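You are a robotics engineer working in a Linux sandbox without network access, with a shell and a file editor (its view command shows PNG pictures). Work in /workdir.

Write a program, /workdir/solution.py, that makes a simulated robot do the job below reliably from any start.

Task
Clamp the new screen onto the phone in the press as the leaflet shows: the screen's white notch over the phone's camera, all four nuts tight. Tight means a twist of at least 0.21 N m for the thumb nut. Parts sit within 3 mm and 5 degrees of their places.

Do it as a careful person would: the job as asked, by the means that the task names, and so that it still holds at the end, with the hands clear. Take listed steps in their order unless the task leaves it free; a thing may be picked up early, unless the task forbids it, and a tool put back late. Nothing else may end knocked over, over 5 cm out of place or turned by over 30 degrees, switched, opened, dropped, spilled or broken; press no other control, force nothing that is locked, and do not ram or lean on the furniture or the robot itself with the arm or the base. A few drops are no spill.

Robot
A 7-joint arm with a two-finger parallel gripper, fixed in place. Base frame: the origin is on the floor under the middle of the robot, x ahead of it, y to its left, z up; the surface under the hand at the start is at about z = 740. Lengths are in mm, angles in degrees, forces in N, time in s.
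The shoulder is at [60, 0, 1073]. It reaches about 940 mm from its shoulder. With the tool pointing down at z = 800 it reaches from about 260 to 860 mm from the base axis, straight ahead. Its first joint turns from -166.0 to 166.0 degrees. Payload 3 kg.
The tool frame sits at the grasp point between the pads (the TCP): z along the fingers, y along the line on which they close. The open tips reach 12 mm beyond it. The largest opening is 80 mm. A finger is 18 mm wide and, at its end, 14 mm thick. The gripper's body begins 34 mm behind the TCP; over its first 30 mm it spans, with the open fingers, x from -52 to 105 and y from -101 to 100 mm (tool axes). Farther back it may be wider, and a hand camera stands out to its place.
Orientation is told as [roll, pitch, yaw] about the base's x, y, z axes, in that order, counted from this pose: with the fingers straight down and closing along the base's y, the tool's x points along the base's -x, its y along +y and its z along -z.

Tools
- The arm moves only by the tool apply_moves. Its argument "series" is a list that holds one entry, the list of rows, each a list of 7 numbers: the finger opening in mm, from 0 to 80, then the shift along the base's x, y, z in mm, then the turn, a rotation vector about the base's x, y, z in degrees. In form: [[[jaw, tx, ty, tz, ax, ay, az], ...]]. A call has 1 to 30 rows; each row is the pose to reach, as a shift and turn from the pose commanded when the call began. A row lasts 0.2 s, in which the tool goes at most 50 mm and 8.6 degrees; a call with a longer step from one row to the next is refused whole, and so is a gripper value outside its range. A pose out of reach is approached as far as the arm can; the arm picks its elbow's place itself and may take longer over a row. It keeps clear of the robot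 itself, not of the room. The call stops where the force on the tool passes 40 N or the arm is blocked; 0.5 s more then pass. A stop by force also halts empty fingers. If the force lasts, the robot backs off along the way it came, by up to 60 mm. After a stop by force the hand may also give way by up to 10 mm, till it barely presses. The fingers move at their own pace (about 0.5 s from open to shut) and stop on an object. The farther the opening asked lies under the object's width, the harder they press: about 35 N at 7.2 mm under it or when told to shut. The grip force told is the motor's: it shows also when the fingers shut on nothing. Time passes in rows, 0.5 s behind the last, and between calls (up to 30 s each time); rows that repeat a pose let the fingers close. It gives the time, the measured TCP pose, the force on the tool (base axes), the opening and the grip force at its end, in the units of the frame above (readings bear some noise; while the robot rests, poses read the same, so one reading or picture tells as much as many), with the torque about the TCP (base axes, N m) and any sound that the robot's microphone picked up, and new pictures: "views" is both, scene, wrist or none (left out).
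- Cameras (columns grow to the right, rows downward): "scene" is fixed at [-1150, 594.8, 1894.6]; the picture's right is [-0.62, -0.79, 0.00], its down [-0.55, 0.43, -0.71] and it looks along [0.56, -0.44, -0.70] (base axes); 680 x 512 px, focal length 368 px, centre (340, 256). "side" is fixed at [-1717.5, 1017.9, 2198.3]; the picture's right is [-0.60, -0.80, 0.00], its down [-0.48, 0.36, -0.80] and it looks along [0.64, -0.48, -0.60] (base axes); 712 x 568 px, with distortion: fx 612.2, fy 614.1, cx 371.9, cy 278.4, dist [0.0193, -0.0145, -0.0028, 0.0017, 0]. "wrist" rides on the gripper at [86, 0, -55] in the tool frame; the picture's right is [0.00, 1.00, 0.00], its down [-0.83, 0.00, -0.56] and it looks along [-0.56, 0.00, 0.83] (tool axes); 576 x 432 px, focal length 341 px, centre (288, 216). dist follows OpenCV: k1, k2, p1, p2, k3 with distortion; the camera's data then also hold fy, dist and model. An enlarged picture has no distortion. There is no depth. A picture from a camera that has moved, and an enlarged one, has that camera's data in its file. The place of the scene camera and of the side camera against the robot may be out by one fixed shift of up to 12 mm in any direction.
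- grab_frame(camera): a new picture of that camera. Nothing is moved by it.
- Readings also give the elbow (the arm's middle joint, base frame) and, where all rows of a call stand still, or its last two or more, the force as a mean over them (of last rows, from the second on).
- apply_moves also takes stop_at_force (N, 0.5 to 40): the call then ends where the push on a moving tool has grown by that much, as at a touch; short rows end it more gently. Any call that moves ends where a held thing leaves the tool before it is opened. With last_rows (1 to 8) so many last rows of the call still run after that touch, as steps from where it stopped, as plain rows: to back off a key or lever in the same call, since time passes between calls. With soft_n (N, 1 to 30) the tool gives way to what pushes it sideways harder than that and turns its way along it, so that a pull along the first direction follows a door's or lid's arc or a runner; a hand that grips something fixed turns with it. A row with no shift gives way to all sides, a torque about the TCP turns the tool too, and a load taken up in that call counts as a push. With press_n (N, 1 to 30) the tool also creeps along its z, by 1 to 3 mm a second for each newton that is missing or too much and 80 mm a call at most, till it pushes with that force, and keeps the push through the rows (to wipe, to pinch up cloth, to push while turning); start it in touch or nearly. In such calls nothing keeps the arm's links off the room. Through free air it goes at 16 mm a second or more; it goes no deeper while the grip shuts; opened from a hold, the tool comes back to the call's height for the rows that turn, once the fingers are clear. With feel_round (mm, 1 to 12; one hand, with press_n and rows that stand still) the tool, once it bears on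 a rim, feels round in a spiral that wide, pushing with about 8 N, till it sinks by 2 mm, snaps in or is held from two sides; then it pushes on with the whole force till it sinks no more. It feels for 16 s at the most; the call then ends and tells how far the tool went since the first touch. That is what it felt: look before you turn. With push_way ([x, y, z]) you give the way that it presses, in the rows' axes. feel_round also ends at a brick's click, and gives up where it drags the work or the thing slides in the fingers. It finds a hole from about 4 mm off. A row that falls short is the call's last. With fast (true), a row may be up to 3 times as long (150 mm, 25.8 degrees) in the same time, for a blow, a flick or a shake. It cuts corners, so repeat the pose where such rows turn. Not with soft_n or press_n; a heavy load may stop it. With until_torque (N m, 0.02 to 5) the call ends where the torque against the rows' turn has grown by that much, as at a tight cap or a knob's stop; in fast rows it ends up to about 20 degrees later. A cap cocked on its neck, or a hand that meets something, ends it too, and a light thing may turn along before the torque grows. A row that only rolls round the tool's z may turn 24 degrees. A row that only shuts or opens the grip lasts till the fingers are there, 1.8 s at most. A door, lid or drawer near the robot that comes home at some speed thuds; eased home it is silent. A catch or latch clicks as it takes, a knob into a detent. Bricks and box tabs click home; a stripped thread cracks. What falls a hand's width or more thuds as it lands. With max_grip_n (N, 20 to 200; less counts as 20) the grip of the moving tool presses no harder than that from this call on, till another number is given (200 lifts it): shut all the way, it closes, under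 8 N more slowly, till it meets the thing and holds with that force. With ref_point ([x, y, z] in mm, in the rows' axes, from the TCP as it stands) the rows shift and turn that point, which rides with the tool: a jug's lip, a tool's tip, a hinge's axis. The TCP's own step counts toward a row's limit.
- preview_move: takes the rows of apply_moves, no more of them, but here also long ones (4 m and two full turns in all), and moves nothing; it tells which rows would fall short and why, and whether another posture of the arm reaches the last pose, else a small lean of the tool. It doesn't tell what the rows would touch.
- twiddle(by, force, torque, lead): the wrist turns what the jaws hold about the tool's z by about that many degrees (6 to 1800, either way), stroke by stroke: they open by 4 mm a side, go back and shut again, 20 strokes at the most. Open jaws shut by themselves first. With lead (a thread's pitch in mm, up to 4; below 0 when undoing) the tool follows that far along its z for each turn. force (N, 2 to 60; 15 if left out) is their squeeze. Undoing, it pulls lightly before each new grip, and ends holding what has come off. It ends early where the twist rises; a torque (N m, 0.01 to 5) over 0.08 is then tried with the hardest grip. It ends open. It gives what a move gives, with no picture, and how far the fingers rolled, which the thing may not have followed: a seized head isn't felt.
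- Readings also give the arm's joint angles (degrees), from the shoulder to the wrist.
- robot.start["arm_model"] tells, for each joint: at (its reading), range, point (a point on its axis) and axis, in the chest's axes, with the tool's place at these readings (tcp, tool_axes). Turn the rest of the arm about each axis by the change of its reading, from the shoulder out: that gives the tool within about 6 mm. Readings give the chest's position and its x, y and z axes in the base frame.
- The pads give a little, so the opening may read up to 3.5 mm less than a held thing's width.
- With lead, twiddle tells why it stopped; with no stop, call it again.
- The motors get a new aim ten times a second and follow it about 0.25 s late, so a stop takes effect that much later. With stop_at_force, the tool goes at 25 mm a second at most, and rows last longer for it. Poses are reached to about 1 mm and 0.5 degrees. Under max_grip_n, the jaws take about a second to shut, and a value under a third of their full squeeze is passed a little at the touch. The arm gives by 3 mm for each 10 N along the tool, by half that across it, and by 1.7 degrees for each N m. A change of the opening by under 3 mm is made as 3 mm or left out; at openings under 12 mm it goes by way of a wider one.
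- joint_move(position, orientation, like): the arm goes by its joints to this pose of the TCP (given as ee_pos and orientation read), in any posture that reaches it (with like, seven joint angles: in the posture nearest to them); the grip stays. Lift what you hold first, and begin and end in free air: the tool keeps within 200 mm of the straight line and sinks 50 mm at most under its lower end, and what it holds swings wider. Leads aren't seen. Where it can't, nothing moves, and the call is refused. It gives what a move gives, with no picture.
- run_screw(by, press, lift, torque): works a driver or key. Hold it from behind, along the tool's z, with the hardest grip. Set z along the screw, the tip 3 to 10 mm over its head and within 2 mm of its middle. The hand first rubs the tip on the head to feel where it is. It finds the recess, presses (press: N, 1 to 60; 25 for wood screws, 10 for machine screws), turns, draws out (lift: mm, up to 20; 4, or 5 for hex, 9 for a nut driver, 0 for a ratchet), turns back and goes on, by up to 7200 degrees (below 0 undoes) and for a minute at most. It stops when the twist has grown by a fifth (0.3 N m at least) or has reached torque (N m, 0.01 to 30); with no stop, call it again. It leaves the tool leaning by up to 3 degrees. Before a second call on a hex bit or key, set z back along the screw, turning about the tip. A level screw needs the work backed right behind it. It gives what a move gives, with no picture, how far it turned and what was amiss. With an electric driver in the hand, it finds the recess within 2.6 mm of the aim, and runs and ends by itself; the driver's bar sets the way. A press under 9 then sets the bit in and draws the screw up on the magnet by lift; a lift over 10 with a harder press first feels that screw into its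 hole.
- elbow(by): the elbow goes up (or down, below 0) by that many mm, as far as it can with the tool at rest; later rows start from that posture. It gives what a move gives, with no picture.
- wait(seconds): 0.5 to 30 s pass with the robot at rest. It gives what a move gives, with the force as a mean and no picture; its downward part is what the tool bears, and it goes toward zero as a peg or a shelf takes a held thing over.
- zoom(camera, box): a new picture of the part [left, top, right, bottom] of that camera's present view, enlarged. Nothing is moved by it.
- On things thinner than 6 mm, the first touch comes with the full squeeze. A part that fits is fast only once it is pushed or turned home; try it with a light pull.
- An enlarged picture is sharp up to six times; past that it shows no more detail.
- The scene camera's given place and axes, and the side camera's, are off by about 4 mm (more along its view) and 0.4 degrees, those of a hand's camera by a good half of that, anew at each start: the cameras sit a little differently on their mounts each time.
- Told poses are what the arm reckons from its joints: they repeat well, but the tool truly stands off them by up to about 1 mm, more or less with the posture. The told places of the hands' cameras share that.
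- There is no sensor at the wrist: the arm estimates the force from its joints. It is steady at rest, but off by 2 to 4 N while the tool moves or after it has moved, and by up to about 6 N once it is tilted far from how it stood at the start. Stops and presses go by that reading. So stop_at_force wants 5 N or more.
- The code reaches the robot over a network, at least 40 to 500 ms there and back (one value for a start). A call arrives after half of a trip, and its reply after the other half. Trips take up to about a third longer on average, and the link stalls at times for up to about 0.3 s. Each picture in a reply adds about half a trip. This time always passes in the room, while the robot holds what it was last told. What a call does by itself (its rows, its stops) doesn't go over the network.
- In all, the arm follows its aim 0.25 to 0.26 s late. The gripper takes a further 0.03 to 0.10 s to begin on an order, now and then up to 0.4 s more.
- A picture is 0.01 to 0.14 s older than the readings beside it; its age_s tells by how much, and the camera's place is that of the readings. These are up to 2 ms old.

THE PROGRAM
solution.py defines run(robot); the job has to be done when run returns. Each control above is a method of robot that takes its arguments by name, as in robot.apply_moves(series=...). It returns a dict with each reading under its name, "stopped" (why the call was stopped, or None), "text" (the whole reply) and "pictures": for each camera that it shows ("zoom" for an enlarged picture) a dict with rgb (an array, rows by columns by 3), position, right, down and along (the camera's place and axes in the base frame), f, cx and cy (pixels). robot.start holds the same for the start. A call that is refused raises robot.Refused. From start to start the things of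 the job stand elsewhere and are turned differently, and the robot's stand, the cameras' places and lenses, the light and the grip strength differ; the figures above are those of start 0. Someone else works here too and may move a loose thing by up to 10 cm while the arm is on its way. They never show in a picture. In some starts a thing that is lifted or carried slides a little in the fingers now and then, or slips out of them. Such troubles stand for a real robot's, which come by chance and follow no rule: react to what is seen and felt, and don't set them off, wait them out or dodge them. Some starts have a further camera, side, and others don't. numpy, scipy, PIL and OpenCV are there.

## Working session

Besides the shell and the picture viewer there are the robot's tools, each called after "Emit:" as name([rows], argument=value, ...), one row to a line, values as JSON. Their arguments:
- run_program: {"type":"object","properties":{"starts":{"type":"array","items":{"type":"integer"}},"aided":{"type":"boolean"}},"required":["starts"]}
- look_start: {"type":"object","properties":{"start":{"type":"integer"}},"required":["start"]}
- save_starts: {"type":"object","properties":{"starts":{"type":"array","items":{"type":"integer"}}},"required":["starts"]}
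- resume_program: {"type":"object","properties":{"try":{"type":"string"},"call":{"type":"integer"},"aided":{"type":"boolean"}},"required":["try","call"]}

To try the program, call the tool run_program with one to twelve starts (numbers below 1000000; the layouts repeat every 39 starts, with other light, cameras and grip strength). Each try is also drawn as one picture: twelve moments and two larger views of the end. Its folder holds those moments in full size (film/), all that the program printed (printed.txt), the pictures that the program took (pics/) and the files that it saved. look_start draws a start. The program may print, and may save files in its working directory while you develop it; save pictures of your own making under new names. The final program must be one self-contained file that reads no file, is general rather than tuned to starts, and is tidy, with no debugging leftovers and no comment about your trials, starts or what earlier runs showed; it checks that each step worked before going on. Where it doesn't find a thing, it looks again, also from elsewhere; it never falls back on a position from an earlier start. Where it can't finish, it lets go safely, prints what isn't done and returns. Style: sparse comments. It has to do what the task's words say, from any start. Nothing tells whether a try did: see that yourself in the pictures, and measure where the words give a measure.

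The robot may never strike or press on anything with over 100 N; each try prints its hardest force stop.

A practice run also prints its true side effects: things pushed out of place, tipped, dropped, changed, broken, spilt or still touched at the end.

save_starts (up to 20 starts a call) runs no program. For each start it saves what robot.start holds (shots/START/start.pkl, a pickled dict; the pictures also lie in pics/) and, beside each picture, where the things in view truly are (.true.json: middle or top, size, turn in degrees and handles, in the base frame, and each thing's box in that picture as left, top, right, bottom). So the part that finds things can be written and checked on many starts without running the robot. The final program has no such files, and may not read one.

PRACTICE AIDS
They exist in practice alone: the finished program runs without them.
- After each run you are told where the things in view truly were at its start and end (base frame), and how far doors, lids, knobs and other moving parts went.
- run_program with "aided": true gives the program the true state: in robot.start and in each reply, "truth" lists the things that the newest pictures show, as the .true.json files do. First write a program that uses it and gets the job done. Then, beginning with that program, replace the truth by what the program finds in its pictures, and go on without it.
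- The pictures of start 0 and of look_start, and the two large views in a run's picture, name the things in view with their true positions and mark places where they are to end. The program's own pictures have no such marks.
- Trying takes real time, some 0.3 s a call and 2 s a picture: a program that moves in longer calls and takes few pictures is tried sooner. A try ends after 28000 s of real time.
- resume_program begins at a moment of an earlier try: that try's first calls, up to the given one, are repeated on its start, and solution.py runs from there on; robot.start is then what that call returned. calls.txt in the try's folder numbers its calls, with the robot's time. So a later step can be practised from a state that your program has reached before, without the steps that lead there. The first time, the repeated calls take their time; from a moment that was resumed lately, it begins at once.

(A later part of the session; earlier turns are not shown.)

```bash
cd /workdir && cat src/b_vision.py
```

```text
# Pictures

FIXED = 1e-3  # as a spread: this coordinate is known


class View:
    """A picture, with the hand as it stood then; mount is the correction to the camera's told pose."""

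    def __init__(self, picture, tool, jaw, mount=np.eye(4)):
        axes = np.array([picture["right"], picture["down"], picture["along"]]).T
        self.told = pose(picture["position"], Rotation.from_matrix(axes).as_matrix())
        self.rgb, self.focus = picture["rgb"], picture["f"]
        self.centre = np.array([picture["cx"], picture["cy"]]) - 0.5
        self.size = np.array(self.rgb.shape[1::-1])
        self.tool, self.mount = tool, mount
        self.fingers = [block(*box) for box in hand_blocks(jaw)[5:]]
        self.finger_faces = [faces_of(finger) for finger in self.fingers]
        self.tones = {}

    @property
    def camera(self):
        return self.told @ self.mount

    def project(self, points):
        local = apply(inverse(self.camera), points)
        depth = np.maximum(local[..., 2], 1e-3)
        return local[..., :2] / depth[..., None] * self.focus + self.centre, depth

    def holds(self, pixels, margin):
        return ((pixels > margin) & (pixels < self.size - 1 - margin)).all(-1)

    def tone(self, blur):
        """The picture on a log scale, so that edges count alike in light and shade."""
        level = max(0, round(2 * np.log2(blur / 0.7)))
        if level not in self.tones:
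            tone = 150 * np.log(self.rgb.astype(np.float32) + 40)
            self.tones[level] = cv2.GaussianBlur(tone, (0, 0), 0.7 * 2 ** (level / 2))
        return self.tones[level]

    def clear_of(self, solids, margin):
        """A mask of the pixels that lie more than the margin away from the solids."""
        mask = np.ones(self.rgb.shape[:2], np.uint8)
        for solid in solids:
            pixels = self.project(solid)[0].clip(-9999, 9999)
            cv2.fillConvexPoly(mask, cv2.convexHull(pixels.astype(np.int32)), 0)
        return cv2.erode(mask, np.ones((2 * margin + 1,) * 2, np.uint8), borderValue=0)

    @cached_property
    def free_of_fingers(self):
        return self.clear_of([apply(self.tool, finger) for finger in self.fingers], 10)

    def shows(self, thing):
        pixels = self.project(thing.corners)[0]
        return self.holds(pixels, 0).all() and sample(self.free_of_fingers, pixels[None]).all()

    def sees(self, thing, others=()):
        """Tells which of a thing's edge samples are in the picture and hidden by nothing."""
        points, eye = apply(thing.pose, thing.shape.edges[:, :3]), self.camera[:3, 3]
        seen = self.holds(self.project(points)[0], 4)
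        covers = [(thing.pose, thing.shape.faces, -0.45), (self.tool, self.finger_faces, 1.5)]
        covers += [(other.pose, other.shape.faces, 0.5) for other in others if other is not thing]
        for frame, solids, margin in covers:
            back = inverse(frame)
            start, end = apply(back, points), apply(back, eye)
            for faces in solids:
                seen &= ~pierces(start, end, faces, margin)
        return seen


def pierces(start, end, faces, margin):
    """Tells which lines from the start points to the end point pass through a convex solid."""
    here = start @ faces[:, :3].T + faces[:, 3] - margin
    slope = (end - start) @ faces[:, :3].T + 1e-9
    share = -here / slope
    return np.where(slope < 0, share, 0).max(1).clip(0) < np.where(slope > 0, share, 1).min(1)


def sample(image, pixels):
    pixels = pixels.astype(np.float32)
    return cv2.remap(image, pixels[..., 0], pixels[..., 1], cv2.INTER_LINEAR, borderMode=cv2.BORDER_REPLICATE)


class Trace:
    """How strongly the picture changes across each visible edge sample, within reach of it."""

    def __init__(self, view, thing, others, reach):
        edges = thing.shape.edges[view.sees(thing, others)]
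        self.view, self.points = view, apply(thing.pose, edges[:, :3])
        if len(edges) == 0:
            return
        pixels, depth = view.project(self.points)
        along = view.project(self.points + 0.01 * edges[:, 3:] @ thing.pose[:3, :3].T)[0] - pixels
        along /= np.linalg.norm(along, axis=1)[:, None] + 1e-12
        across = along[:, ::-1] * (1, -1)
        self.pixel = np.median(depth) / view.focus
        stride = max(0.5, reach / self.pixel / 14)
        self.step, self.half = stride * self.pixel, 14
        scan = pixels[:, None] + across[:, None] * (np.arange(-15, 16) * stride)[:, None]
        side = along[:, None] * 2.5 * stride
        left, middle, right = (sample(view.tone(stride), scan + k * side) for k in (-1, 0, 1))
        mean = (left + middle + right) / 3
        change = np.linalg.norm(mean[:, 2:] - mean[:, :-2], axis=2)
        self.change = np.maximum(change - 0.3 * np.linalg.norm(right - left, axis=2)[:, 1:-1], 0)
        self.change *= view.holds(scan[:, 1:-1], 1)
        self.strength = self.change ** 2 / (self.change ** 2 + (2.5 + 2 * np.percentile(change, 30)) ** 2)
        # How far a sample moves across its edge, as the picture shows it, when it is shifted by 1 mm.
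        inward = -(across * (pixels - view.centre)).sum(1) / view.focus
        self.gain = np.c_[across, inward] @ view.camera[:3, :3].T * (np.median(depth) / depth)[:, None]

    def slopes(self, axes, pivot):
        return np.c_[self.gain @ axes, np.radians(np.cross(self.points - pivot, self.gain)) @ axes]

    def score(self, offsets, blur):
        ridge = ndimage.gaussian_filter1d(self.strength, blur, axis=1, mode="constant")
        ridge -= ndimage.gaussian_filter1d(self.strength, 2 * blur + 3, axis=1, mode="nearest") / 2
        index = np.rint(offsets / self.step + self.half).astype(int).clip(0, 2 * self.half)
        return ridge[np.arange(len(ridge)), index].sum(-1)

    def nearest(self, width):
        """The offset of the likeliest edge at each sample, and how far it can be trusted."""
        a, b, c = self.change[:, :-2], self.change[:, 1:-1], self.change[:, 2:]
        offsets = np.arange(1 - self.half, self.half) + (a - c) / np.minimum(2 * (a - 2 * b + c), -1e-6)
        offsets *= self.step
        strength = self.strength[:, 1:-1] * ((b > a) & (b >= c))
        best = np.arange(len(b)), np.argmax(strength * b ** 0.3 / (1 + (offsets / width) ** 2), 1)
        return offsets[best], strength[best] * (strength[best] > 0.4)


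def traces(views, thing, others, reach):
    found = (Trace(view, thing, others, reach) for view in views)
    return [trace for trace in found if len(trace.points) >= 10]


def fit(thing, views, spread, others=(), axes=np.eye(3)):
    """Moves a model onto the pictures' edges; spread tells how far it may be off along the axes."""
    spread, pivot = np.array(spread, float), thing.middle
    random = np.random.default_rng(0)
    change, scale = np.zeros(6), 1.0
    reach = 2.2 * np.hypot(spread[:3].max(), np.radians(spread[3:].max()) * thing.shape.radius)
    moved = Thing(thing.shape, thing.pose, 0.0)
    others = [other for other in others if other is not thing]
    while reach * scale > 1.5:
        found = traces(views, moved, others, reach * scale)
        if not found:
            return moved
        slopes = [trace.slopes(axes, moved.middle) for trace in found]
        count = sum(map(len, slopes))
        tries = random.normal(size=(1500, 6)) * spread * scale
        for blur in (1.6, 1.1, 0.8, 0.6):
            score = sum(trace.score(tries @ slope.T, blur) for trace, slope in zip(found, slopes)) / count
            score -= 0.002 * (((change + tries) / spread) ** 2).sum(1)
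            best = tries[np.argsort(-score)[:30]]
            tries = np.repeat(best, 20, 0) + random.normal(size=(600, 6)) * spread * scale * blur / 6
            tries[0] = best[0]
        change += best[0]
        moved.pose = nudged(thing.pose, change, axes, pivot)
        scale /= 2.5
    for width in (2.0, 1.2, 1.0, 1.0):
        found = traces(views, moved, others, 1.5)
        if not found:
            return moved
        normal, pull, hits = np.diag(spread ** -2.0), -change / spread ** 2, []
        for trace in found:
            near = max(0.2, 0.7 * trace.pixel)
            offsets, trust = trace.nearest(width * near)
            slope = trace.slopes(axes, moved.middle)
            weight = trust / (1 + (offsets / (width * near)) ** 2) ** 2 / near ** 2
            normal += slope.T * weight @ slope
            pull += slope.T * weight @ offsets
            hits.append((trust > 0) & (np.abs(offsets) < 2 * near))
        change += np.linalg.solve(normal, pull)
        moved.pose = nudged(thing.pose, change, axes, pivot)
    hits = np.concatenate(hits)
    moved.match = hits.sum() / max(len(hits), min(0.25 * len(thing.shape.edges), 70))
    return moved


def recognise(guess, views, others, floor, even):
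    """Fits a part near a guess; it may also lie the other way round or, on an uneven floor, lean."""
    shape, spread = guess.shape, [3, 3, 1.5, FIXED, FIXED, 4]
    flat = pose(guess.middle, yaw=bearing(guess.pose[:3, 0])) @ pose(-shape.middle)
    if even and flat[2, 3] < floor + 4:
        flat[2, 3], spread[2] = floor, 0.15
    level = best_of(fit(way, views, spread, others) for way in Thing(shape, flat).either_way())
    leaning = [fit(way, views, (2, 2, 2, 3, 3, 3), others) for way in guess.either_way() if tilt(guess.pose) > 2]
    if not even and 0.35 < level.match < 0.92 and all(thing.match < level.match + 0.06 for thing in leaning):
        lean = np.degrees(np.arctan(MAT_HEIGHT / shape.radius))
        frames = [nudged(level.pose, np.r_[0, 0, -1, turn(z=way) @ (lean, 0, 0)], np.eye(3), level.middle)
                  for way in range(0, 360, 60)]
        leaning += [fit(Thing(shape, frame), views, (4, 4, 3, *[lean / 2.5] * 3), others) for frame in frames]
    best = best_of([level] + [thing for thing in leaning
                              if thing.match > max(level.match + 0.06, 0.65) and thing.bottom > floor - 6])
    sight = np.mean([view.camera[:3, 3] for view in views], 0) - best.middle
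    return Thing(shape, shifted(best.pose, sight / sight[2] * max(0, floor - 0.5 - best.bottom)),
                 best.match * (best.match > 0.55 and genuine(best, views)))


def genuine(thing, views):
    """Tells whether a part has its kind's colour; the screen has to be told from the phone by its plain face."""
    if thing.shape is SCREEN:
        frames = [thing.pose @ pose((0, 0, SCREEN.height - PHONE.height), yaw=yaw) for yaw in (0, 180)]
        return all(fit(Thing(PHONE, frame), views, (2, 2, 2, 1, 1, 1)).match < 0.75 for frame in frames)
    if thing.shape.colour is None:
        return True
    points = apply(thing.pose, np.vstack([(solid + solid.mean(0)) / 2 for solid in thing.shape.solids]))
    return any(thing.shape.colour(*sample(view.rgb, view.project(points)[0][None])[0].T.astype(float)).mean() > 0.4
               for view in views)


def best_of(things):
    return max(things, key=lambda thing: thing.merit, default=None)


def calibrate(base, views):
    """Corrects the camera's mount, which the views share, and the base's pose together."""
    spread = np.array([9, 9, 9, 0.02, 0.02, 9, 2, 2, 2, 0.25, 0.25, 0.25])
    start, pivot, change = base.pose, base.middle, np.zeros(12)
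    sights = []
    for view in views:
        seen = fit(base, [view], (3, 3, 2, 0.3, 0.3, 1))
        if seen.match > 0.5:
            trace = Trace(view, seen, (), 1.5)
            offsets, trust = trace.nearest(0.3)
            sights.append((view, trace, apply(inverse(seen.pose), trace.points), view.camera,
                           offsets, trust / (1 + (offsets / 0.2) ** 2) ** 2))
    if len(sights) < 4:
        return False
    for _ in range(5):
        normal, pull = np.diag(spread ** -2.0), -change / spread ** 2
        for view, trace, points, camera, offsets, trust in sights:
            now = apply(camera @ inverse(view.camera) @ base.pose, points)
            miss = offsets + (trace.gain * (trace.points - now)).sum(1)
            slope = np.c_[trace.slopes(np.eye(3), base.middle), -trace.slopes(camera[:3, :3], camera[:3, 3])]
            normal += slope.T * trust @ slope
            pull += slope.T * trust @ miss
        change += np.linalg.solve(normal, pull)
        base.pose = nudged(start, change[:6], np.eye(3), pivot)
        views[0].mount[:] = pose(change[6:9], turn(*change[9:]))
    return True


def plan_view(views, area, half, z, cell):
    """Edge directions (as doubled angles) and colours on a level patch round the area's pose."""
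    xs, ys = (np.arange(-h, h, cell) for h in half)
    points = apply(area, np.stack(np.broadcast_arrays(xs, ys[:, None], 0.0), -1))
    points[..., 2] = z
    edges, colours, total = 0, 0, 1e-3
    for view in views:
        pixels, depth = view.project(points)
        usable = sample(view.free_of_fingers, pixels) * view.holds(pixels, 2) * (depth > 30)
        if not usable.any():
            continue
        usable = cv2.erode(usable.astype(np.uint8), np.ones((3, 3), np.uint8))
        weight = usable * (np.abs(view.camera[2, 3] - z) / np.linalg.norm(points - view.camera[:3, 3], axis=2)) ** 6
        tone = sample(view.tone(0.5 * cell * view.focus / np.median(depth[usable > 0]) + 0.1), pixels)
        slope = cv2.Sobel(tone, -1, 1, 0) + 1j * cv2.Sobel(tone, -1, 0, 1)
        square = (slope ** 2).sum(2)
        edges = edges + weight * square / (np.abs(square) + 40.0 ** 2)
        colours = colours + weight[..., None] * sample(view.rgb, pixels)
        total = total + weight
    return points, edges / total + np.zeros(points.shape[:2]), colours / np.atleast_3d(total) + np.zeros(points.shape)


def candidates(shape, views, area, half, floor, count):
    """The likeliest poses of a thing that stands on the floor's height, by the outline of its top."""
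    cell = float(np.clip(shape.radius / 30, 1.0, 5.0))
    points, edges, colours = plan_view(views, area, np.add(half, shape.radius), floor + shape.outline_z, cell)
    outline = shape.edges[np.abs(shape.edges[:, 2] - shape.outline_z) < 0.6]
    spectrum = fft.fft2(edges.astype(np.complex64))
    best, yaws = np.full(edges.shape, -1.0), np.zeros(edges.shape)
    for yaw in np.arange(0, shape.period or 1, np.degrees(1.5 * cell / shape.radius)):
        spin = np.exp(1j * np.radians(yaw))
        places = (outline[:, 0] + 1j * outline[:, 1]) * spin / cell
        stencil = np.zeros(edges.shape, np.complex64)
        np.add.at(stencil, (np.rint(places.imag).astype(int), np.rint(places.real).astype(int)),
                  -((outline[:, 3] + 1j * outline[:, 4]) * spin) ** 2 / len(outline))
        score = fft.ifft2(spectrum * fft.fft2(stencil).conj()).real
        yaws[score > best] = yaw
        best = np.maximum(best, score)
    if shape.colour:
        coloured = shape.colour(*colours.transpose(2, 0, 1)).astype(np.float32)
        best *= cv2.blur(coloured, (int(20 / cell),) * 2) > 0.3
    border = int(shape.radius / cell)
    best[:border] = best[-border:] = best[:, :border] = best[:, -border:] = 0
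    peaks = np.argwhere((best == ndimage.maximum_filter(best, int(min(shape.radius, 20) / cell) | 1)) & (best > 0.15))
    peaks = sorted(map(tuple, peaks), key=lambda peak: -best[peak])[:count]
    return [Thing(shape, pose((*points[peak][:2], floor), area[:3, :3], yaws[peak]), best[peak]) for peak in peaks]


class Clues:
    """The edges and the colour in a picture that no known thing accounts for."""

    def __init__(self, view, shape, others):
        self.view, tone = view, view.tone(1.0)
        slope = np.sqrt(((cv2.Sobel(tone, -1, 1, 0) + 1j * cv2.Sobel(tone, -1, 0, 1)) ** 2).sum(2))
        edges = cv2.Canny(slope.real.astype(np.int16), slope.imag.astype(np.int16), 30, 60, L2gradient=True)
        edges *= view.free_of_fingers
        for other in others:
            for edge in moved_edges(other.pose, other.shape.edges[view.sees(other, others)]):
                ends = view.project(edge[:3] + np.outer((-2, 2), edge[3:]))[0].round().astype(int)
                cv2.line(edges, *ends.tolist(), 0, 3)
        way = np.angle(slope * 1j)
        self.distances = np.array([
            cv2.distanceTransform(((edges == 0) | (np.abs(np.sin(way - k * np.pi / 8)) > 0.33)).astype(np.uint8),
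                                  cv2.DIST_L2, 3) for k in range(8)])
        self.colour = np.zeros(edges.shape, np.float32)
        if shape.colour:
            alike = [apply(other.pose, solid) for other in others if other.shape is shape for solid in shape.solids]
            coloured = shape.colour(*view.rgb.transpose(2, 0, 1).astype(float)) * view.clear_of(alike, 2)
            self.colour = cv2.GaussianBlur(coloured.astype(np.float32), (0, 0), 3)


def tumbled(shape, views, place, floor, others):
    """Rough poses of a part that may lie in any attitude near the place, by a random search."""
    random, clues = np.random.default_rng(0), [Clues(view, shape, others) for view in views]
    sparse = np.unique((shape.edges[:, :3] * 6 / shape.radius).round(), axis=0, return_index=True)[1]
    edges = shape.edges[random.permutation(sparse)[:60]]
    ways = np.array([way / np.linalg.norm(way) for way in block(*[range(-2, 3)] * 3) if np.abs(way).max() == 2])
    shown = np.array([~np.any([pierces(edges[:, :3], 300 * way, faces, -0.45) for faces in shape.faces], 0)
                      for way in ways])
    points = (edges[:, :3] - shape.middle).T.astype(np.float32)
    directions = edges[:, 3:].T.astype(np.float32)

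    def rate(middles, spins, slack):
        total = 0
        for clue in clues:
            view, back = clue.view, inverse(clue.view.camera)
            axes, at = (back[:3, :3] @ spins).astype(np.float32), apply(back, middles).astype(np.float32)
            (x, y, z), (dx, dy, dz) = ((axes @ points + at[..., None]).swapaxes(0, 1),
                                       (axes @ directions).swapaxes(0, 1))
            column, row = ((v / z * view.focus + centre).clip(0, size - 1).round().astype(int)
                           for v, centre, size in zip((x, y), view.centre.tolist(), view.size.tolist()))
            way = (np.arctan2(dy * z - y * dz, dx * z - x * dz) * (8 / np.pi)).round().astype(int) % 8
            seen = shown[(-(at[:, None] @ axes)[:, 0] @ ways.T).argmax(1)]
            near = 1 / (1 + (clue.distances[way, row, column] * z / (view.focus * slack)) ** 2)
            total = total + (near * seen).sum(1) / (seen.sum(1) + 3) + clue.colour[row, column].mean(1)
        return total * (np.abs(spins[:, 2, 2]) > 0.35 if shape in SLABS else 1)

    def drawn(count):
        leans = random.normal(size=(count, 3)) * (1, 1, 0) * random.choice((3, 15, 40, 100), (count, 1))
        spins = (Rotation.from_rotvec(leans, degrees=True)
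                 * Rotation.from_rotvec(np.outer(random.uniform(0, 7, count), (0, 0, 1)))).as_matrix()
        heights = random.uniform(-25, 50, count).clip(0) - (spins[:, 2] @ points).min(1)
        return np.c_[place[:2] + random.normal(size=(count, 2)) * 45, floor + heights], spins

    coarse, batches = 2 + shape.radius / 15, []
    for _ in range(60):
        middles, spins = drawn(5000)
        best = np.argsort(-rate(middles, spins, coarse))[:50]
        batches.append((middles[best], spins[best]))
    middles, spins = map(np.concatenate, zip(*batches))
    for slack, keep in zip(np.geomspace(coarse, 1.2, 4), (1500, 800, 500, 500)):
        score = rate(middles, spins, slack)
        for _ in range(40):
            steps = random.normal(size=(len(score), 6)) * slack * random.uniform(0.1, 1, (len(score), 1))
            moved = middles + steps[:, :3]
            turned = Rotation.from_rotvec(steps[:, 3:] * 1.5 / shape.radius).as_matrix() @ spins
            trial = rate(moved, turned, slack)
            better = trial > score
            middles[better], spins[better], score[better] = moved[better], turned[better], trial[better]
        best = np.argsort(-score)[:keep]
        middles, spins = middles[best], spins[best]
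    found = []
    for middle, spin in zip(middles, spins):
        if shape is PAD and spin[2, 2] < 0:
            spin = spin @ turn(x=180)
        thing = Thing(shape, pose(middle, spin) @ pose(-shape.middle))
        if len(found) < 15 and not any(thing.resembles(other) for other in found):
            found.append(thing)
    return found
```

```bash
cd /workdir && cat src/c_arm.py src/d_plan.py
```

```text
# The arm

CAMERA_AT, CAMERA_LEAN = np.array([86.0, 0.0, -55.0]), 34.2


def hand(at, heading, pitch=0.0):
    """A tool pose with the camera looking along the heading; pitch turns its view downward."""
    return pose(at, turn(y=pitch) @ DOWN, heading)


def twist(tool):
    """The hand's heading, counted from the direction in which the arm reaches out."""
    return wrap(bearing(-tool[:3, 0]) - bearing(tool[:3, 3] - SHOULDER), -135)


def wrist_distance(tool):
    back = SHOULDER - apply(tool, (0, 0, -207))
    axial = back @ tool[:3, 2]
    return np.hypot(axial, np.linalg.norm(back - axial * tool[:3, 2]) - 88)


def strain(tool):
    """A cost that grows toward the limits of the arm's reach and of its last joint."""
    distance, angle = wrist_distance(tool), twist(tool)
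    if not (208 < distance < 715 and -112 < angle < 202):
        return np.inf
    return (max(distance - 690, 235 - distance, 0) / 8
            + max(-75 - angle, angle - 165, 0) / 8 + abs(angle - 20) / 150)


def between(start, end, pace):
    """Poses from start to end, each within one row's step of the last."""
    ends = []
    for tool in (start, end):
        heading = bearing(tool[:3, 3] - SHOULDER) + twist(tool)
        ends.append(np.r_[tool[:3, 3], heading, rotvec(turn(z=-heading) @ tool[:3, :3] @ DOWN)])
    way = ends[1] - ends[0]
    rows = max(np.linalg.norm(way[:3]) / pace, np.hypot(way[3], 1.3 * np.linalg.norm(way[4:])) / 7.5, 1e-6)
    steps = np.r_[0.5, np.ones(int(np.ceil(rows)) - 1), 0.5] if rows > 0.5 else np.ones(1)
    states = ends[0] + np.outer(np.cumsum(steps) / steps.sum(), way)
    return [pose(state[:3], turn(*state[4:]) @ DOWN, state[3]) for state in states]


def route(stops, pace=40.0):
    return [tool for start, end in zip(stops, stops[1:]) for tool in between(start, end, pace)]


def tool_of(reply):
    return pose(reply["ee_pos"], Rotation.from_euler("xyz", reply["orientation"], degrees=True).as_matrix() @ DOWN)


class Arm:
    """Moves to absolute poses; aim is the pose commanded last, tool the one measured."""

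    def __init__(self, robot):
        wrist = robot.start["pictures"]["wrist"]
        self.robot, self.mount, self.jaw = robot, np.eye(4), 80.0
        self.lens = np.array(wrist["rgb"].shape[1::-1]), wrist["f"]
        self.note(robot.start)

    def note(self, reply, aim=None):
        self.reply, self.tool, self.width = reply, tool_of(reply), reply["gripper_width"]
        if aim is None or max(apart(aim, self.tool)) > 2:
            aim = self.tool
        self.aim = nudged(aim, 0.15 * change_to(self.tool, aim), np.eye(3), aim[:3, 3])

    def rows(self, path):
        return [[[self.jaw, *change_to(tool, self.aim).tolist()] for tool in path]]

    def can_follow(self, path):
        samples = path[::-1][::len(path) // 30 + 1][::-1]
        return "would fall short: row" not in self.robot.preview_move(series=self.rows(samples))["text"]

    def follow(self, path, **options):
        """Runs through the poses; tells whether nothing stopped the hand."""
        for first in range(0, len(path), 21):
            part = path[first:first + 21]
            reply = self.robot.apply_moves(series=self.rows(part), **options)
            if reply["stopped"]:
                self.note(reply, raised(part[-1], reply["ee_pos"][2] - part[-1][2, 3]))
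                return False
            self.note(reply, part[-1])
            if max(apart(self.tool, part[-1])) > 12:
                return False
        return True

    def move(self, *tools, pace=40.0, **options):
        return self.follow(route([self.aim, *tools], pace), **options)

    def creep(self, tool):
        """Moves slowly and stops at a touch."""
        return self.move(tool, pace=2.5, stop_at_force=9)

    def rise(self, z):
        self.move(raised(self.aim, max(z - self.aim[2, 3], 0)), pace=20.0)

    @property
    def wound_up(self):
        return abs(self.reply["joint angles"][2]) > 50

    def unwind(self, z):
        """Rises to the height and brings the elbow back over the arm."""
        self.rise(z)
        out, angle = bearing(self.tool[:3, 3] - SHOULDER), np.clip(twist(self.tool), -60, 150)
        try:
            self.note(self.robot.joint_move(position=self.reply["ee_pos"], orientation=[0, 0, float(wrap(out + angle))],
                                            like=[float(out), 0, 0, 120, 0, 60, float(-angle)]))
        except self.robot.Refused:
            print("The arm could not change its posture.")

    def grip(self, jaw):
        self.jaw = float(np.clip(jaw, 0, 80))
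        self.follow([self.aim] * 2)

    def press(self, force, **options):
        """Bears down where the hand stands."""
        self.note(self.robot.apply_moves(series=self.rows([self.aim] * 6), press_n=force, push_way=[0, 0, -1], **options))

    def twiddle(self, angle, squeeze, torque):
        """Turns a nut and rises from it; tells whether the twist rose to the torque."""
        self.note(self.robot.twiddle(by=angle, force=squeeze, torque=torque, lead=THREAD_PITCH))
        self.jaw, risen = self.width, "twist" in (self.reply["stopped"] or "")
        note('text', ' | '.join(l for l in self.reply['text'].split('\n') if l.split(':')[0] not in ('t', 'elbow', 'chest position', 'chest axes', 'force', 'grasp_force', 'joint angles', 'mean force')))
        # The last joint may have ended at a limit, where the hand's heading alone would mislead.
        unwind = np.clip((self.reply["joint angles"][6] + 45) / 15, -7.5, 7.5)
        self.follow([pose(self.aim[:3, 3] + (0, 0, min(5 * k, 30)), self.aim[:3, :3], unwind * max(k - 3, 0))
                     for k in range(1, 12)])
        return risen

    def picture(self, points=None):
        """A wrist picture, enlarged so that it just holds the points."""
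        size, focus = self.lens
        low, high = np.zeros(2), size
        if points is not None:
            camera = self.tool @ pose(CAMERA_AT, turn(y=-CAMERA_LEAN) @ turn(z=90)) @ self.mount
            local = apply(inverse(camera), points)
            pixels = local[:, :2] / local[:, 2:].clip(20) * focus + size / 2
            low, high = (pixels.min(0) - 8).clip(0, size), (pixels.max(0) + 8).clip(0, size)
        half = size * max(((high - low) / size).max(), 1 / 6) / 2
        centre = ((low + high) / 2).clip(half, size - half)
        reply = self.robot.zoom(camera="wrist", box=[float(v) for v in (*(centre - half), *(centre + half))])
        note('zoom', reply)
        return View(reply["pictures"]["zoom"], self.tool, self.width, self.mount)


def viewpoint(target, distance, heading, lean, offset):
    """The tool pose for seeing the target along a line that leans so, at an offset from the tool's axis."""
    tool = hand((0, 0, 0), heading, offset - lean)
    sight = turn(z=heading) @ turn(y=-lean) @ (0, 0, -1)
    return shifted(tool, target - distance * sight - apply(tool, CAMERA_AT))


# Planning

Grasp = namedtuple("Grasp", "tool width cost")
Plan = namedtuple("Plan", "cost grasp opening")

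# For each part: where the fingertips go, the hand's heading there, and the width between them.
PINCHES = {
    GUIDE: [((0, 6.5, 5), 90, 26), ((6.5, 0, 5), 0, 26)],
    PHONE: [((x, 0, 1.8), 0, 56) for x in (0, -7, 7, -25, 25)],
    SCREEN: [((x, 0, -1.8), 0, 56) for x in (0, -7, 7, -25, 25)],
    PAD: [((x, 0, 2), 0, 56) for x in (0, -7, 7, -25, 25)],
    BRIDGE: [((x, 0, 23.8), 0, 22) for x in (0, -14, 14)],
    NUT: [((0, 0, 2.5), heading, 28) for heading in range(0, 180, 20)],
}
# For a part that lies anyhow: a point between the pads, the turn that lays y across it, and the width.
GRIPS = {
    GUIDE: [((0, 6.5, 10), turn(z=90), 26), ((6.5, 0, 10), turn(), 26), ((6.5, 6.5, 10), turn(x=90), 20),
            ((0, 0, 10), turn(z=45), 36.5)],
    BRIDGE: [((x, 0, 27), turn(), 22) for x in range(-42, 43, 21)] + [((x, 0, 16), turn(x=90), 32) for x in (-42, 42)],
    NUT: [((0, 0, z), turn(z=heading), 28) for z in (7, 10) for heading in range(0, 180, 15)],
    **{shape: [((x, 0, shape.height / 2), turn(), 56) for x in range(-48, 49, 8)] for shape in SLABS},
}
# The ways in which a part stands, with the regrasps that it then takes to set it upright.
STANCES = {
    GUIDE: [(turn(), 0), (turn(x=-90), 1), (turn(y=90), 1), (turn(x=90), 1.2), (turn(y=-90), 1.2)],
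    BRIDGE: [(turn(), 0), (turn(y=90), 1), (turn(y=-90), 1), (turn(x=90), 2), (turn(x=-90), 2)],
    NUT: [(turn(), 0)] + [(turn(x=90) @ turn(z=heading), 1) for heading in range(0, 360, 15)],
    PHONE: [(turn(), 0)], SCREEN: [(turn(), 0)], PAD: [(turn(), 0), (turn(x=180), 0)],
}
# Nothing is known of the room beyond the mat's ends, so the hand keeps within these.
FENCES = np.array(list(product((-605, 605), range(-400, 500, 20), range(0, 650, 20))), float)
REGRASP_COST = 9.0


def pinch(tips, heading, pitch):
    return hand(np.add(tips, (0, 0, 9 * np.sin(np.radians(abs(pitch))))), heading, pitch) @ pose((0, 0, -12))


def grasps(shape):
    """Ways to hold an upright part, with the tool's pose in the part's frame."""
    for (tips, heading, width), flip, pitch, spare in product(PINCHES[shape], (0, 180), range(-32, 33, 8), (0, 2.4)):
        cost = abs(pitch) / 10 + spare * 0.8 + (0 if shape is GUIDE else abs(tips[0]) / 7)
        yield Grasp(pinch(np.add(tips, (0, 0, spare)), heading + flip, pitch), width, cost)


def odd_grasps(thing):
    """Ways to hold a part that has fallen over or leans on something."""
    itself = Space(None, [Thing(thing.shape, pose())])
    for (point, axes, width), flip, pitch, depth in product(GRIPS[thing.shape], (0, 180), range(0, 360, 9), (9, 5, 2)):
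        tool = pose(point, axes) @ hand((0, 0, 0), flip, pitch) @ pose((0, 0, depth - 12))
        world = thing.pose @ tool
        if (tilt(world) > 110 and abs(world[2, 1]) < 0.65 and strain(world) < np.inf
                and itself.gaps(tool, hand_blocks(80)[:5]).min() > 3):
            yield Grasp(tool, width, 1 + (180 - tilt(world)) / 20 + (9 - depth) / 3 + abs(point[0]) / 30)


def pushes(thing, way, floor):
    """Poses of the shut fingers behind a part for pushing it that way, from low to high."""
    if thing.shape in SLABS and abs(way @ thing.pose[:3, 2]) > 0.3 * np.sin(np.radians(tilt(thing.pose))) + 0.05:
        return []
    skin, side, found = thing.skin - thing.middle, np.cross((0, 0, 1), way), []
    heights = np.arange(max(floor + 2, thing.bottom), thing.middle[2] + 4, 3) - thing.middle[2]
    for z, offset in product(heights, (0, -12, 12)):
        ahead = skin[(np.abs(skin @ side - offset) < 14) & (skin[:, 2] > z + 2)] @ way
        if len(ahead) > 20:
            tips = thing.middle + (ahead.min() - 14) * way + offset * side + (0, 0, z)
            found += [pinch(tips, bearing(way) + flip, 0) for flip in (0, 180)]
    return found


def draws(thing):
    """Poses of the shut fingers on top of a part."""
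    top, skin = apply(thing.pose, np.mean([solid.mean(0) for solid in thing.shape.solids], 0)), thing.skin
    top[2] = skin[np.linalg.norm((skin - top)[:, :2], axis=1) < 10, 2].max()
    return [pinch(top, bearing(SHOULDER - top) + flip, pitch) for flip, pitch in product((0, 90, 180), range(-40, 41, 8))]


def lowest(tool, boxes):
    return tool[2, 3] + (boxes * tool[2, :3, None]).min(2).sum(1).min()


def landing(frame, tool):
    """The tool's pose for letting go of a part at the frame, with the fingertips above its foot."""
    return raised(frame @ tool, max(0.3, 0.9 - lowest(tool, hand_blocks(0)[5:])))


def stances(shape, tool, width):
    """Ways to lay down a part that is held so: the cost, its pose when let go, and its pose at rest."""
    boxes = hand_blocks(width + 8)
    level = [(axes, regrasps) for axes, regrasps in STANCES[shape] if abs(axes[2] @ tool[:3, 1]) < 0.3]
    for (axes, regrasps), lean in product(level, range(-24, 25, 6)):
        leaning, resting = (Thing(shape, pose(axes=spin) @ pose(-shape.middle))
                            for spin in (turn(*(lean * axes @ tool[:3, 1])) @ axes, axes))
        start = raised(leaning.pose, -leaning.bottom)
        drop = max(0.3, 0.9 - lowest(start @ tool, boxes[5:]), 7 - lowest(start @ tool, boxes[:5]))
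        if drop < 12 and tilt(start @ tool) > 100:
            yield (2 * REGRASP_COST * regrasps + lean ** 2 / 40 + drop / 2, raised(start, drop),
                   raised(resting.pose, -resting.bottom))


class Space:
    """What the hand has to keep clear of."""

    def __init__(self, mat, things, failures=()):
        self.mat, self.failures = mat, failures
        self.clouds = [thing.skin for thing in things] + ([apply(mat.pose, FENCES)] if mat else [])
        self.bounds = np.array([(cloud.min(0), cloud.max(0)) for cloud in self.clouds])

    def gaps(self, frame, boxes):
        """The distance from boxes in the frame to each thing, up to 30 mm."""
        low, high, back = boxes[:, :, 0], boxes[:, :, 1], inverse(frame)
        first, last = low.min(0) - 30, high.max(0) + 30
        extent = apply(frame, block(*zip(first, last)))
        found = np.full(len(self.clouds), 30.0)
        for k in np.flatnonzero(((self.bounds[:, 0] < extent.max(0)) & (self.bounds[:, 1] > extent.min(0))).all(1)):
            points = apply(back, self.clouds[k])
            points = points[((points > first) & (points < last)).all(1), None]
            found[k] = np.sqrt((np.maximum(low - points, points - high).clip(0) ** 2).sum(2).min(initial=900))
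        return found

    def headroom(self, tool, boxes):
        """How far the fingertips are above the mat, or above the bench beside it."""
        tips = apply(tool, np.vstack([block(*box) for box in boxes[5::3]]))
        return (tips[:, 2] + MAT_HEIGHT * off_mat(self.mat, tips, 6)).min() - self.mat.pose[2, 3]

    def doubt(self, tool):
        """A cost for poses like those at which something has gone wrong before."""
        distances = [apart(tool, failure) for failure in self.failures]
        return sum(10 * (distance < 60 and angle < 14) + 2 * (distance < 15) for distance, angle in distances)

    def cost(self, tool, jaw):
        """Grows as the hand comes near to things or to the limits of the arm."""
        boxes, cost = hand_blocks(jaw), max(strain(tool), strain(raised(tool, 50)))
        if cost == np.inf or lowest(tool, boxes[:5]) < self.mat.pose[2, 3] + 6 or self.headroom(tool, boxes) < 0:
            return np.inf
        fingers, body = self.gaps(tool, boxes[5:]), self.gaps(tool, boxes[:5])
        if fingers.min() < 0.4 or body.min() < 3:
            return np.inf
        return cost + self.doubt(tool) + ((6 - fingers).clip(0) ** 2).sum() / 8 + ((12 - body).clip(0) ** 2).sum() / 20

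    def taking(self, tool, width):
        """The cost of closing round a part, and the best opening for it."""
        if self.cost(tool, width + 1) == np.inf:
            return np.inf, 0
        openings = {min(width + spare, 80) for spare in (14, 8, 4)}
        return min((self.cost(tool, jaw) + 12 / (jaw - width), jaw) for jaw in openings)

    def best_grasp(self, thing, options):
        """Of the grasps, each with a cost so far, the cheapest that can be had."""
        best = Plan(np.inf, None, 0)
        for grasp, cost in sorted(options, key=lambda option: option[1]):
            if cost >= best.cost:
                break
            extra, opening = self.taking(thing.pose @ grasp.tool, grasp.width)
            if cost + extra < best.cost:
                best = Plan(cost + extra, grasp, opening)
        return best

    def seating(self, shape, tool, width, seats):
        """The cost of the best seat for a part that is held so, and that seat's number."""
        if shape is NUT and (tilt(tool) < 177 or np.hypot(*tool[:2, 3]) > 1.5 or tool[2, 3] > 20):
            return np.inf, 0
        if tilt(tool) < 130:
            return np.inf, 0
        return min((self.cost(landing(seat, tool), width + 6), k) for k, seat in enumerate(seats))

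    def room_for(self, thing):
        """The distance from a part's core to the nearest thing: 2 mm where they touch."""
        box = np.c_[thing.shape.corners.min(0) + 2, np.maximum(thing.shape.corners.max(0) - 2, 10)]
        return self.gaps(thing.pose, box[None]).min()
```

```bash
cd /workdir && sed -n 1,340p src/e_job.py
```

```text
# Moving and finding things

KIT = {GUIDE: 4, PHONE: 1, SCREEN: 1, PAD: 1, BRIDGE: 2, NUT: 4}


def persist(step, failure, tries):
    """Repeats a step until it returns something true."""
    for _ in range(tries):
        try:
            result = step()
            if result:
                return result
        except Mishap as mishap:
            print(f"Trying again: {mishap}.")
    raise Stuck(failure)


class Bench:
    """What is known of the things on the bench, and the looking that keeps it up to date."""

    def __init__(self, robot):
        self.robot, self.arm = robot, Arm(robot)
        self.mat = self.leaflet = self.rests = self.base = None
        self.loose = []
        self.built = []  # posed in the base's frame
        self.held, self.held_width = None, 0.0  # posed in the tool frame
        self.trail = None  # where a part went astray
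        self.failures = []  # tool poses that did not work out for the part in hand

    @property
    def press(self):
        built = [Thing(part.shape, self.base.pose @ part.pose) for part in self.built]
        return [self.base] + built if self.base else []

    def others(self, *but):
        return [thing for thing in [self.leaflet, self.rests] + self.press + self.loose if thing and thing not in but]

    def space(self, *but):
        return Space(self.mat, self.others(*but), self.failures)

    def missing(self, shape):
        return KIT[shape] - sum(thing.shape is shape for thing in self.loose + self.built + [self.held] if thing)

    def floor_under(self, thing):
        """The height of what a part lies on, and whether that is even."""
        top = self.mat.pose[2, 3]
        if off_mat(self.mat, thing.corners).any():
            return top - MAT_HEIGHT, False
        on_rests = thing.shape is SCREEN and self.rests and np.hypot(*(thing.middle - self.rests.middle)[:2]) < 12
        return top + (REST_HEIGHT if on_rests else 0), True

    def lose(self, thing, reason):
        """Forgets a loose part, to be searched for where it was."""
        self.loose, self.trail = [other for other in self.loose if other is not thing], thing.middle
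        raise Mishap(reason)

    def check_hold(self):
        arm = self.arm
        if self.held and (arm.width < self.held_width - 5 or "left the tool" in (arm.reply["stopped"] or "")):
            note('text', f'SLIP {arm.tool[:3, 3]} w {arm.width} {arm.reply["stopped"]}')
            name, self.trail, self.held = self.held.shape.name, apply(arm.tool, self.held.middle), None
            arm.move(raised(arm.aim, 50), pace=15.0)
            raise Mishap(f"the {name} slipped out of the fingers")

    def paths_to(self, goal):
        """Paths that pass just over whatever stands between: the straight one first, then detours."""
        arm, space, floor = self.arm, self.space(), self.mat.pose[2, 3]
        boxes, pace = hand_blocks(max(arm.jaw, arm.width)), 22.0 if self.held else 30.0
        if self.held:
            boxes = np.vstack([boxes, [np.c_[self.held.corners.min(0), self.held.corners.max(0) + (0, 0, 4)]]])

        def clear(tool, margin):
            return min(lowest(tool, boxes) - floor, space.gaps(tool, boxes).min()) > margin

        straight = between(arm.aim, goal, pace)
        middle = straight[len(straight) // 2]
        for margin, detour in product((7, 2), (0, 70, -70, 160, -160)):
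            aside = shifted(middle, turn(z=bearing(middle[:3, 3] - SHOULDER)) @ (detour, 0, 0))
            path = [arm.aim] + (route([arm.aim, aside, goal], pace) if detour else straight)
            needs = [next((lift for lift in range(0, 300, 4) if clear(raised(tool, lift), margin)), np.inf)
                     for tool in path]
            if max(needs) < np.inf:
                rows = np.arange(len(path))
                lifts = (needs - 12 * (np.abs(rows - rows[:, None]) - 1).clip(0)).max(1)
                path = [raised(tool, lift) for tool, lift in zip(path, lifts)]
                yield between(arm.aim, path[0], 15.0) + path[1:] + between(path[-1], goal, 15.0)

    def travel(self, goal):
        arm, high = self.arm, self.mat.pose[2, 3] + 250
        path = None if arm.wound_up and not self.held else next(filter(arm.can_follow, self.paths_to(goal)), None)
        if path is None and abs(arm.reply["joint angles"][2]) > 20:
            note('text', f'UNWIND {arm.reply["joint angles"]}')
            arm.unwind(high)
            self.check_hold()
            path = next(filter(arm.can_follow, self.paths_to(goal)), None)
        arrived = path is not None and arm.follow(path) and max(apart(arm.tool, goal)) < 4
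        self.check_hold()
        if not arrived:
            note('short' if path else 'nopath', goal)
            self.failures.append(goal)
            if path:
                arm.move(raised(arm.aim, 40), pace=15.0)
            raise Mishap("the hand could not get where it was sent")

    def look(self, target, distance, points=None, lean=15, heading=None):
        """Takes a picture of the target from a place that is free and in reach."""
        space, options = self.space(), []
        wanted = bearing(-self.arm.tool[:3, 0]) if heading is None else heading
        for swing, slant, scale in product(range(-180, 180, 20), range(-20, 31, 10), (1, 0.85)):
            tool = viewpoint(target, distance * scale, wanted + swing, lean + slant, 12 if self.held else CAMERA_LEAN)
            cost = 3 * strain(tool) + abs(swing) / (90 if heading is None else 30) + abs(slant) / 15 + 5 * (1 - scale)
            options.append((cost + space.doubt(tool), tool))
        for cost, tool in sorted(options, key=lambda option: option[0]):
            if cost < np.inf and space.gaps(tool, hand_blocks(80)).min() > 25:
                if not self.held:
                    self.arm.jaw = 80.0
                self.travel(tool)
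                break
        return self.arm.picture(points)

    def scan(self, distance=480, lean=10):
        """Pictures of the whole mat."""
        stations = [-330, -110, 110, 330]
        if apply(inverse(self.mat.pose), self.arm.tool[:3, 3])[0] > 0:
            stations.reverse()
        return [self.look(apply(self.mat.pose, (x, 0, 0)), distance,
                          apply(self.mat.pose, block((x - 160, x + 160), (-230, 230), (0,))),
                          lean, bearing(self.mat.pose[:3, 1])) for x in stations]

    def survey(self):
        """Finds the mat, the leaflet, the base and the parts, and calibrates the camera on the base."""
        for mat in self.likely_mats():
            self.set_mat(mat)
            poster = self.look(apply(self.mat.pose, (0, 260, 90)), 500, None, 35, bearing(self.mat.pose[:3, 1]))
            views = self.scan()
            mat = best_of(candidates(MAT, views + [poster], self.mat.pose, (160, 60), mat.pose[2, 3], 1)) or mat
            self.set_mat(fit(mat, views, (5, 5, FIXED, FIXED, FIXED, 0.7)))
            if self.find_base(views, self.mat.pose, MAT_SIZE):
                break
        else:
            raise Mishap("the press was not seen")
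        guesses = [self.mat.pose @ pose((x, y, -MAT_HEIGHT), yaw=yaw)
                   for x, y, yaw in product((-100, -35, 30, 95), (200, 220, 240), (-6, 0, 6))]
        leaflet = best_of(fit(Thing(LEAFLET, guess), [poster], (20, 10, FIXED, 0.3, FIXED, 3),
                              axes=self.mat.pose[:3, :3]) for guess in guesses)
        if leaflet.match > 0.5:
            self.leaflet = leaflet
        persist(self.calibrate_camera, "the camera could not be calibrated", 3)
        self.find_parts(views, self.mat.pose, MAT_SIZE + 70)
        for thing in self.loose:
            if thing.shape is SCREEN and abs(thing.bottom - self.mat.pose[2, 3] - REST_HEIGHT) < 4:
                self.rests = Thing(RESTS, raised(thing.pose, self.mat.pose[2, 3] + REST_HEIGHT - thing.bottom))
        return True

    def likely_mats(self):
        arm, top, start = self.arm, BENCH_Z + MAT_HEIGHT, self.robot.start
        home, area = np.add(start["ee_pos"], (0, 0, 80)), pose((*start["ee_pos"][:2], 0))
        views = [View(start["pictures"][name], tool_of(start), start["gripper_width"]) for name in ("scene", "wrist")]
        yield from candidates(MAT, views, area, (480, 480), top, 1)
        for swing in (-40, 40, 120):
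            arm.move(hand(home, bearing(home - SHOULDER) + swing))
            views.append(arm.picture())
        yield from candidates(MAT, views, area, (480, 480), top, 2)

    def set_mat(self, mat):
        """Takes the mat with its y axis away from the robot, and the leaflet as close behind it."""
        if mat.pose[:3, 1] @ (mat.middle - SHOULDER) < 0:
            mat.pose = mat.pose @ pose(yaw=180)
        self.mat, self.leaflet = mat, Thing(LEAFLET, mat.pose @ pose((0, 200, -MAT_HEIGHT)))

    def calibrate_camera(self):
        out = bearing(self.base.middle - SHOULDER)
        stands = ((-60, 10, 300), (-30, 38, 230), (30, 12, 230), (75, 38, 300), (120, 15, 280))
        views = [self.look(self.base.middle, distance, self.base.corners, lean, out + swing)
                 for swing, lean, distance in stands]
        if not calibrate(self.base, views):
            self.relocate_base()
        self.mat.pose[2, 3] = self.base.pose[2, 3]
        return True

    def fit_base(self, frame, views, spread):
        guides = [part for part in self.built if part.shape is GUIDE]
        covers = [Thing(part.shape, frame @ part.pose) for part in self.built if part not in guides]
        if self.held:
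            covers.append(Thing(self.held.shape, self.arm.tool @ self.held.pose))
        seen = fit(Thing(with_parts(BASE, guides), frame), views, spread, covers)
        return Thing(BASE, seen.pose, seen.match)

    def confirm_base(self, views):
        """Tells whether the pictures show the press where it was, and refines its pose."""
        for spread, enough in (((0.7, 0.7, 0.5, FIXED, FIXED, 0.4), 0.65), ((3, 3, 1, FIXED, FIXED, 2), 0.58)):
            base = self.fit_base(self.base.pose, views, spread)
            note('base', base, self.base)
            if base.match > enough:
                self.base = base
                return True
        return False

    def find_base(self, views, area, half):
        frames = [guess.pose for guess in candidates(BASE, views, area, half, self.mat.pose[2, 3], 3)]
        if self.base:
            frames = [frame @ pose(yaw=180 * (frame[:3, 0] @ self.base.pose[:3, 0] < 0))
                      for frame in frames + [self.base.pose]]
        base = best_of(self.fit_base(frame, views, (3, 3, 1, FIXED, FIXED, 2)) for frame in frames)
        if base is None or base.match < 0.58:
            return False
        self.base = base
        return True

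    def relocate_base(self):
        """Looks for the press anew; whatever was under way has to begin again."""
        if not (self.find_base([self.look(self.base.middle, 380)], self.base.pose, (130, 130))
                or self.find_base(self.circle_round(self.base.middle), self.base.pose, (130, 130))
                or self.find_base(self.scan(), self.mat.pose, MAT_SIZE)):
            raise Stuck("the press was lost from sight")
        raise Mishap("the press was not seen where it had been")

    def circle_round(self, place):
        """Pictures of a place from three sides."""
        out, place = bearing(place - SHOULDER), np.r_[place[:2], self.mat.pose[2, 3] + 15]
        return [self.look(place, 330, place + block((-90, 90), (-90, 90), (0,)), 22, out + swing)
                for swing in (-70, 35, 140)]

    def find_parts(self, views, area, half, hunches=()):
        """Renews what is known of the loose parts, as far as the pictures show them."""
        guesses = [thing for thing in self.loose if any(view.shows(thing) for view in views)]
        self.loose = [thing for thing in self.loose if thing not in guesses]
        for shape, rest in [(shape, 0) for shape in KIT] + [(SCREEN, REST_HEIGHT)]:
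            count = KIT[shape] - sum(part.shape is shape for part in self.built)
            if count:
                guesses += candidates(shape, views, area, half, self.mat.pose[2, 3] + rest, count + 2)
        press = self.press
        found = [recognise(guess, views, press, *self.floor_under(guess)) for guess in guesses + list(hunches)
                 if any(view.shows(guess) for view in views)]
        found.sort(key=lambda thing: 0.2 * off_mat(self.mat, [thing.middle], 20).any() - thing.merit)
        for spare, thing in product((False, True), found):
            wanted = self.missing(thing.shape) > 0 and thing.match > 0.65
            if ((wanted or spare and thing.match > 0.85 and not off_mat(self.mat, [thing.middle], 20).any())
                    and not any(thing.clashes(other) for other in self.loose)
                    and not any(thing.overlaps(other, -1) for other in press + [self.leaflet])):
                self.loose.append(thing)
        note('parts', self.loose)

    def search(self, shape, place, seats):
        """Looks round a place for a part that may lie anyhow, even in its seat."""
        views = self.circle_round(place)
        if any(view.shows(self.base) for view in views):
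            self.find_base(views, self.base.pose, (130, 130))
        others = self.others()
        hunches = [fit(guess, views, (2, 2, 2, 3, 3, 3), others)
                   for guess in tumbled(shape, views, place, self.mat.pose[2, 3], others)]
        hunches = sorted(hunches, key=lambda thing: -thing.merit)[:3]
        note('parts', hunches)
        self.find_parts(views, pose(place), (170, 170),
                        hunches + [Thing(shape, self.base.pose @ seat) for seat in seats[:4]])

    def search_all(self, shape, seats):
        """Goes over the whole mat, ever more closely, until a part of this kind turns up."""
        stations = [self.base.middle] + list(apply(self.mat.pose, block(range(-360, 361, 144), (-90, 90), (0,))))
        for step in [(480, 10), (400, 30)] + stations:
            if len(step) == 2:
                views = self.scan(*step)
                self.find_base(views, self.mat.pose, MAT_SIZE)
                self.find_parts(views, self.mat.pose, MAT_SIZE + 70)
            else:
                self.search(shape, step, seats)
            if any(thing.shape is shape for thing in self.loose):
                return
        raise Stuck(f"no {shape.name} was found")

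    def find(self, shape, seats):
        """The loose part of this kind that lies nearest to the press, freshly seen with what lies round it."""
        fresh = self.trail is not None
        if fresh:
            place, self.trail = self.trail, None
            self.search(shape, place, seats)
        if not any(thing.shape is shape for thing in self.loose):
            self.search_all(shape, seats)
        thing = min((thing for thing in self.loose if thing.shape is shape),
                    key=lambda thing: np.linalg.norm(thing.middle - self.base.middle))
        if fresh and np.linalg.norm((thing.middle - place)[:2]) < 120:
            return thing
        view = self.look(thing.middle, 290)
        if view.shows(self.base):
            self.find_base([view], self.base.pose, (130, 130))
        self.find_parts([view], pose(thing.middle), (170, 170))
        if thing in self.loose:
            self.loose.remove(thing)
        seen = [other for other in self.loose if other.shape is shape and view.shows(other)]
        nearest = min(seen, key=lambda other: np.linalg.norm(other.middle - thing.middle), default=None)
        if nearest is None or self.missing(shape) > 0 and np.linalg.norm(nearest.middle - thing.middle) > 15:
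            self.lose(thing, f"the {shape.name} was not seen where it had been")
        return nearest


# The job

# The height on the base at which each part meets what guides it.
RIMS = {GUIDE: PEG_TOP, PHONE: 32, SCREEN: 32, PAD: 32, BRIDGE: STUD_TOP, NUT: STUD_TOP}
NUT_SEAT = PLATE + BRIDGE.height
SNUG, FIRM, TIGHT = 0.15, 0.42, 0.27  # N m; the last has a margin over the 0.21 that is asked


def over(tool, height):
    """A pose above the tool's from which it gets there without moving along the line of its fingers' closing."""
    return shifted(tool, height * ((0, 0, 1) - tool[2, 1] * tool[:3, 1]))


class Job(Bench):
    """The handling of the parts."""

    tight = 0  # nuts that have borne the twist

    def seat_costs(self, shape, seats, space):
        """Each grasp with the cost of seating the part from it."""
        placed = [self.base.pose @ seat for seat in seats]
        return [(grasp, grasp.cost + space.seating(shape, grasp.tool, grasp.width, placed)[0])
                for grasp in grasps(shape)]

    def options(self, thing, direct):
        """The grasps for a part as it lies, each with the cost of all that follows."""
        anew = min(cost for _, cost in direct) + REGRASP_COST
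        found = [(grasp, min(cost, grasp.cost + anew)) for grasp, cost in direct if tilt(thing.pose) < 50]
        if tilt(thing.pose) > 15 or thing.bottom > self.mat.pose[2, 3] + PLATE - 2:
            for grasp in odd_grasps(thing):
                parking = min((way[0] for way in stances(thing.shape, grasp.tool, grasp.width)), default=np.inf)
                found.append((grasp, grasp.cost + anew + parking))
        return found

    def fetch(self, thing, seats):
        """Picks a part up, if possible so that it can be seated with the same grip."""
        space = self.space(thing)
        direct = self.seat_costs(thing.shape, seats, space)
        for _ in range(3):
            options = self.options(thing, direct)
            plan = space.best_grasp(thing, options)
            note('plan', thing, plan)
            if plan.grasp is None:
```

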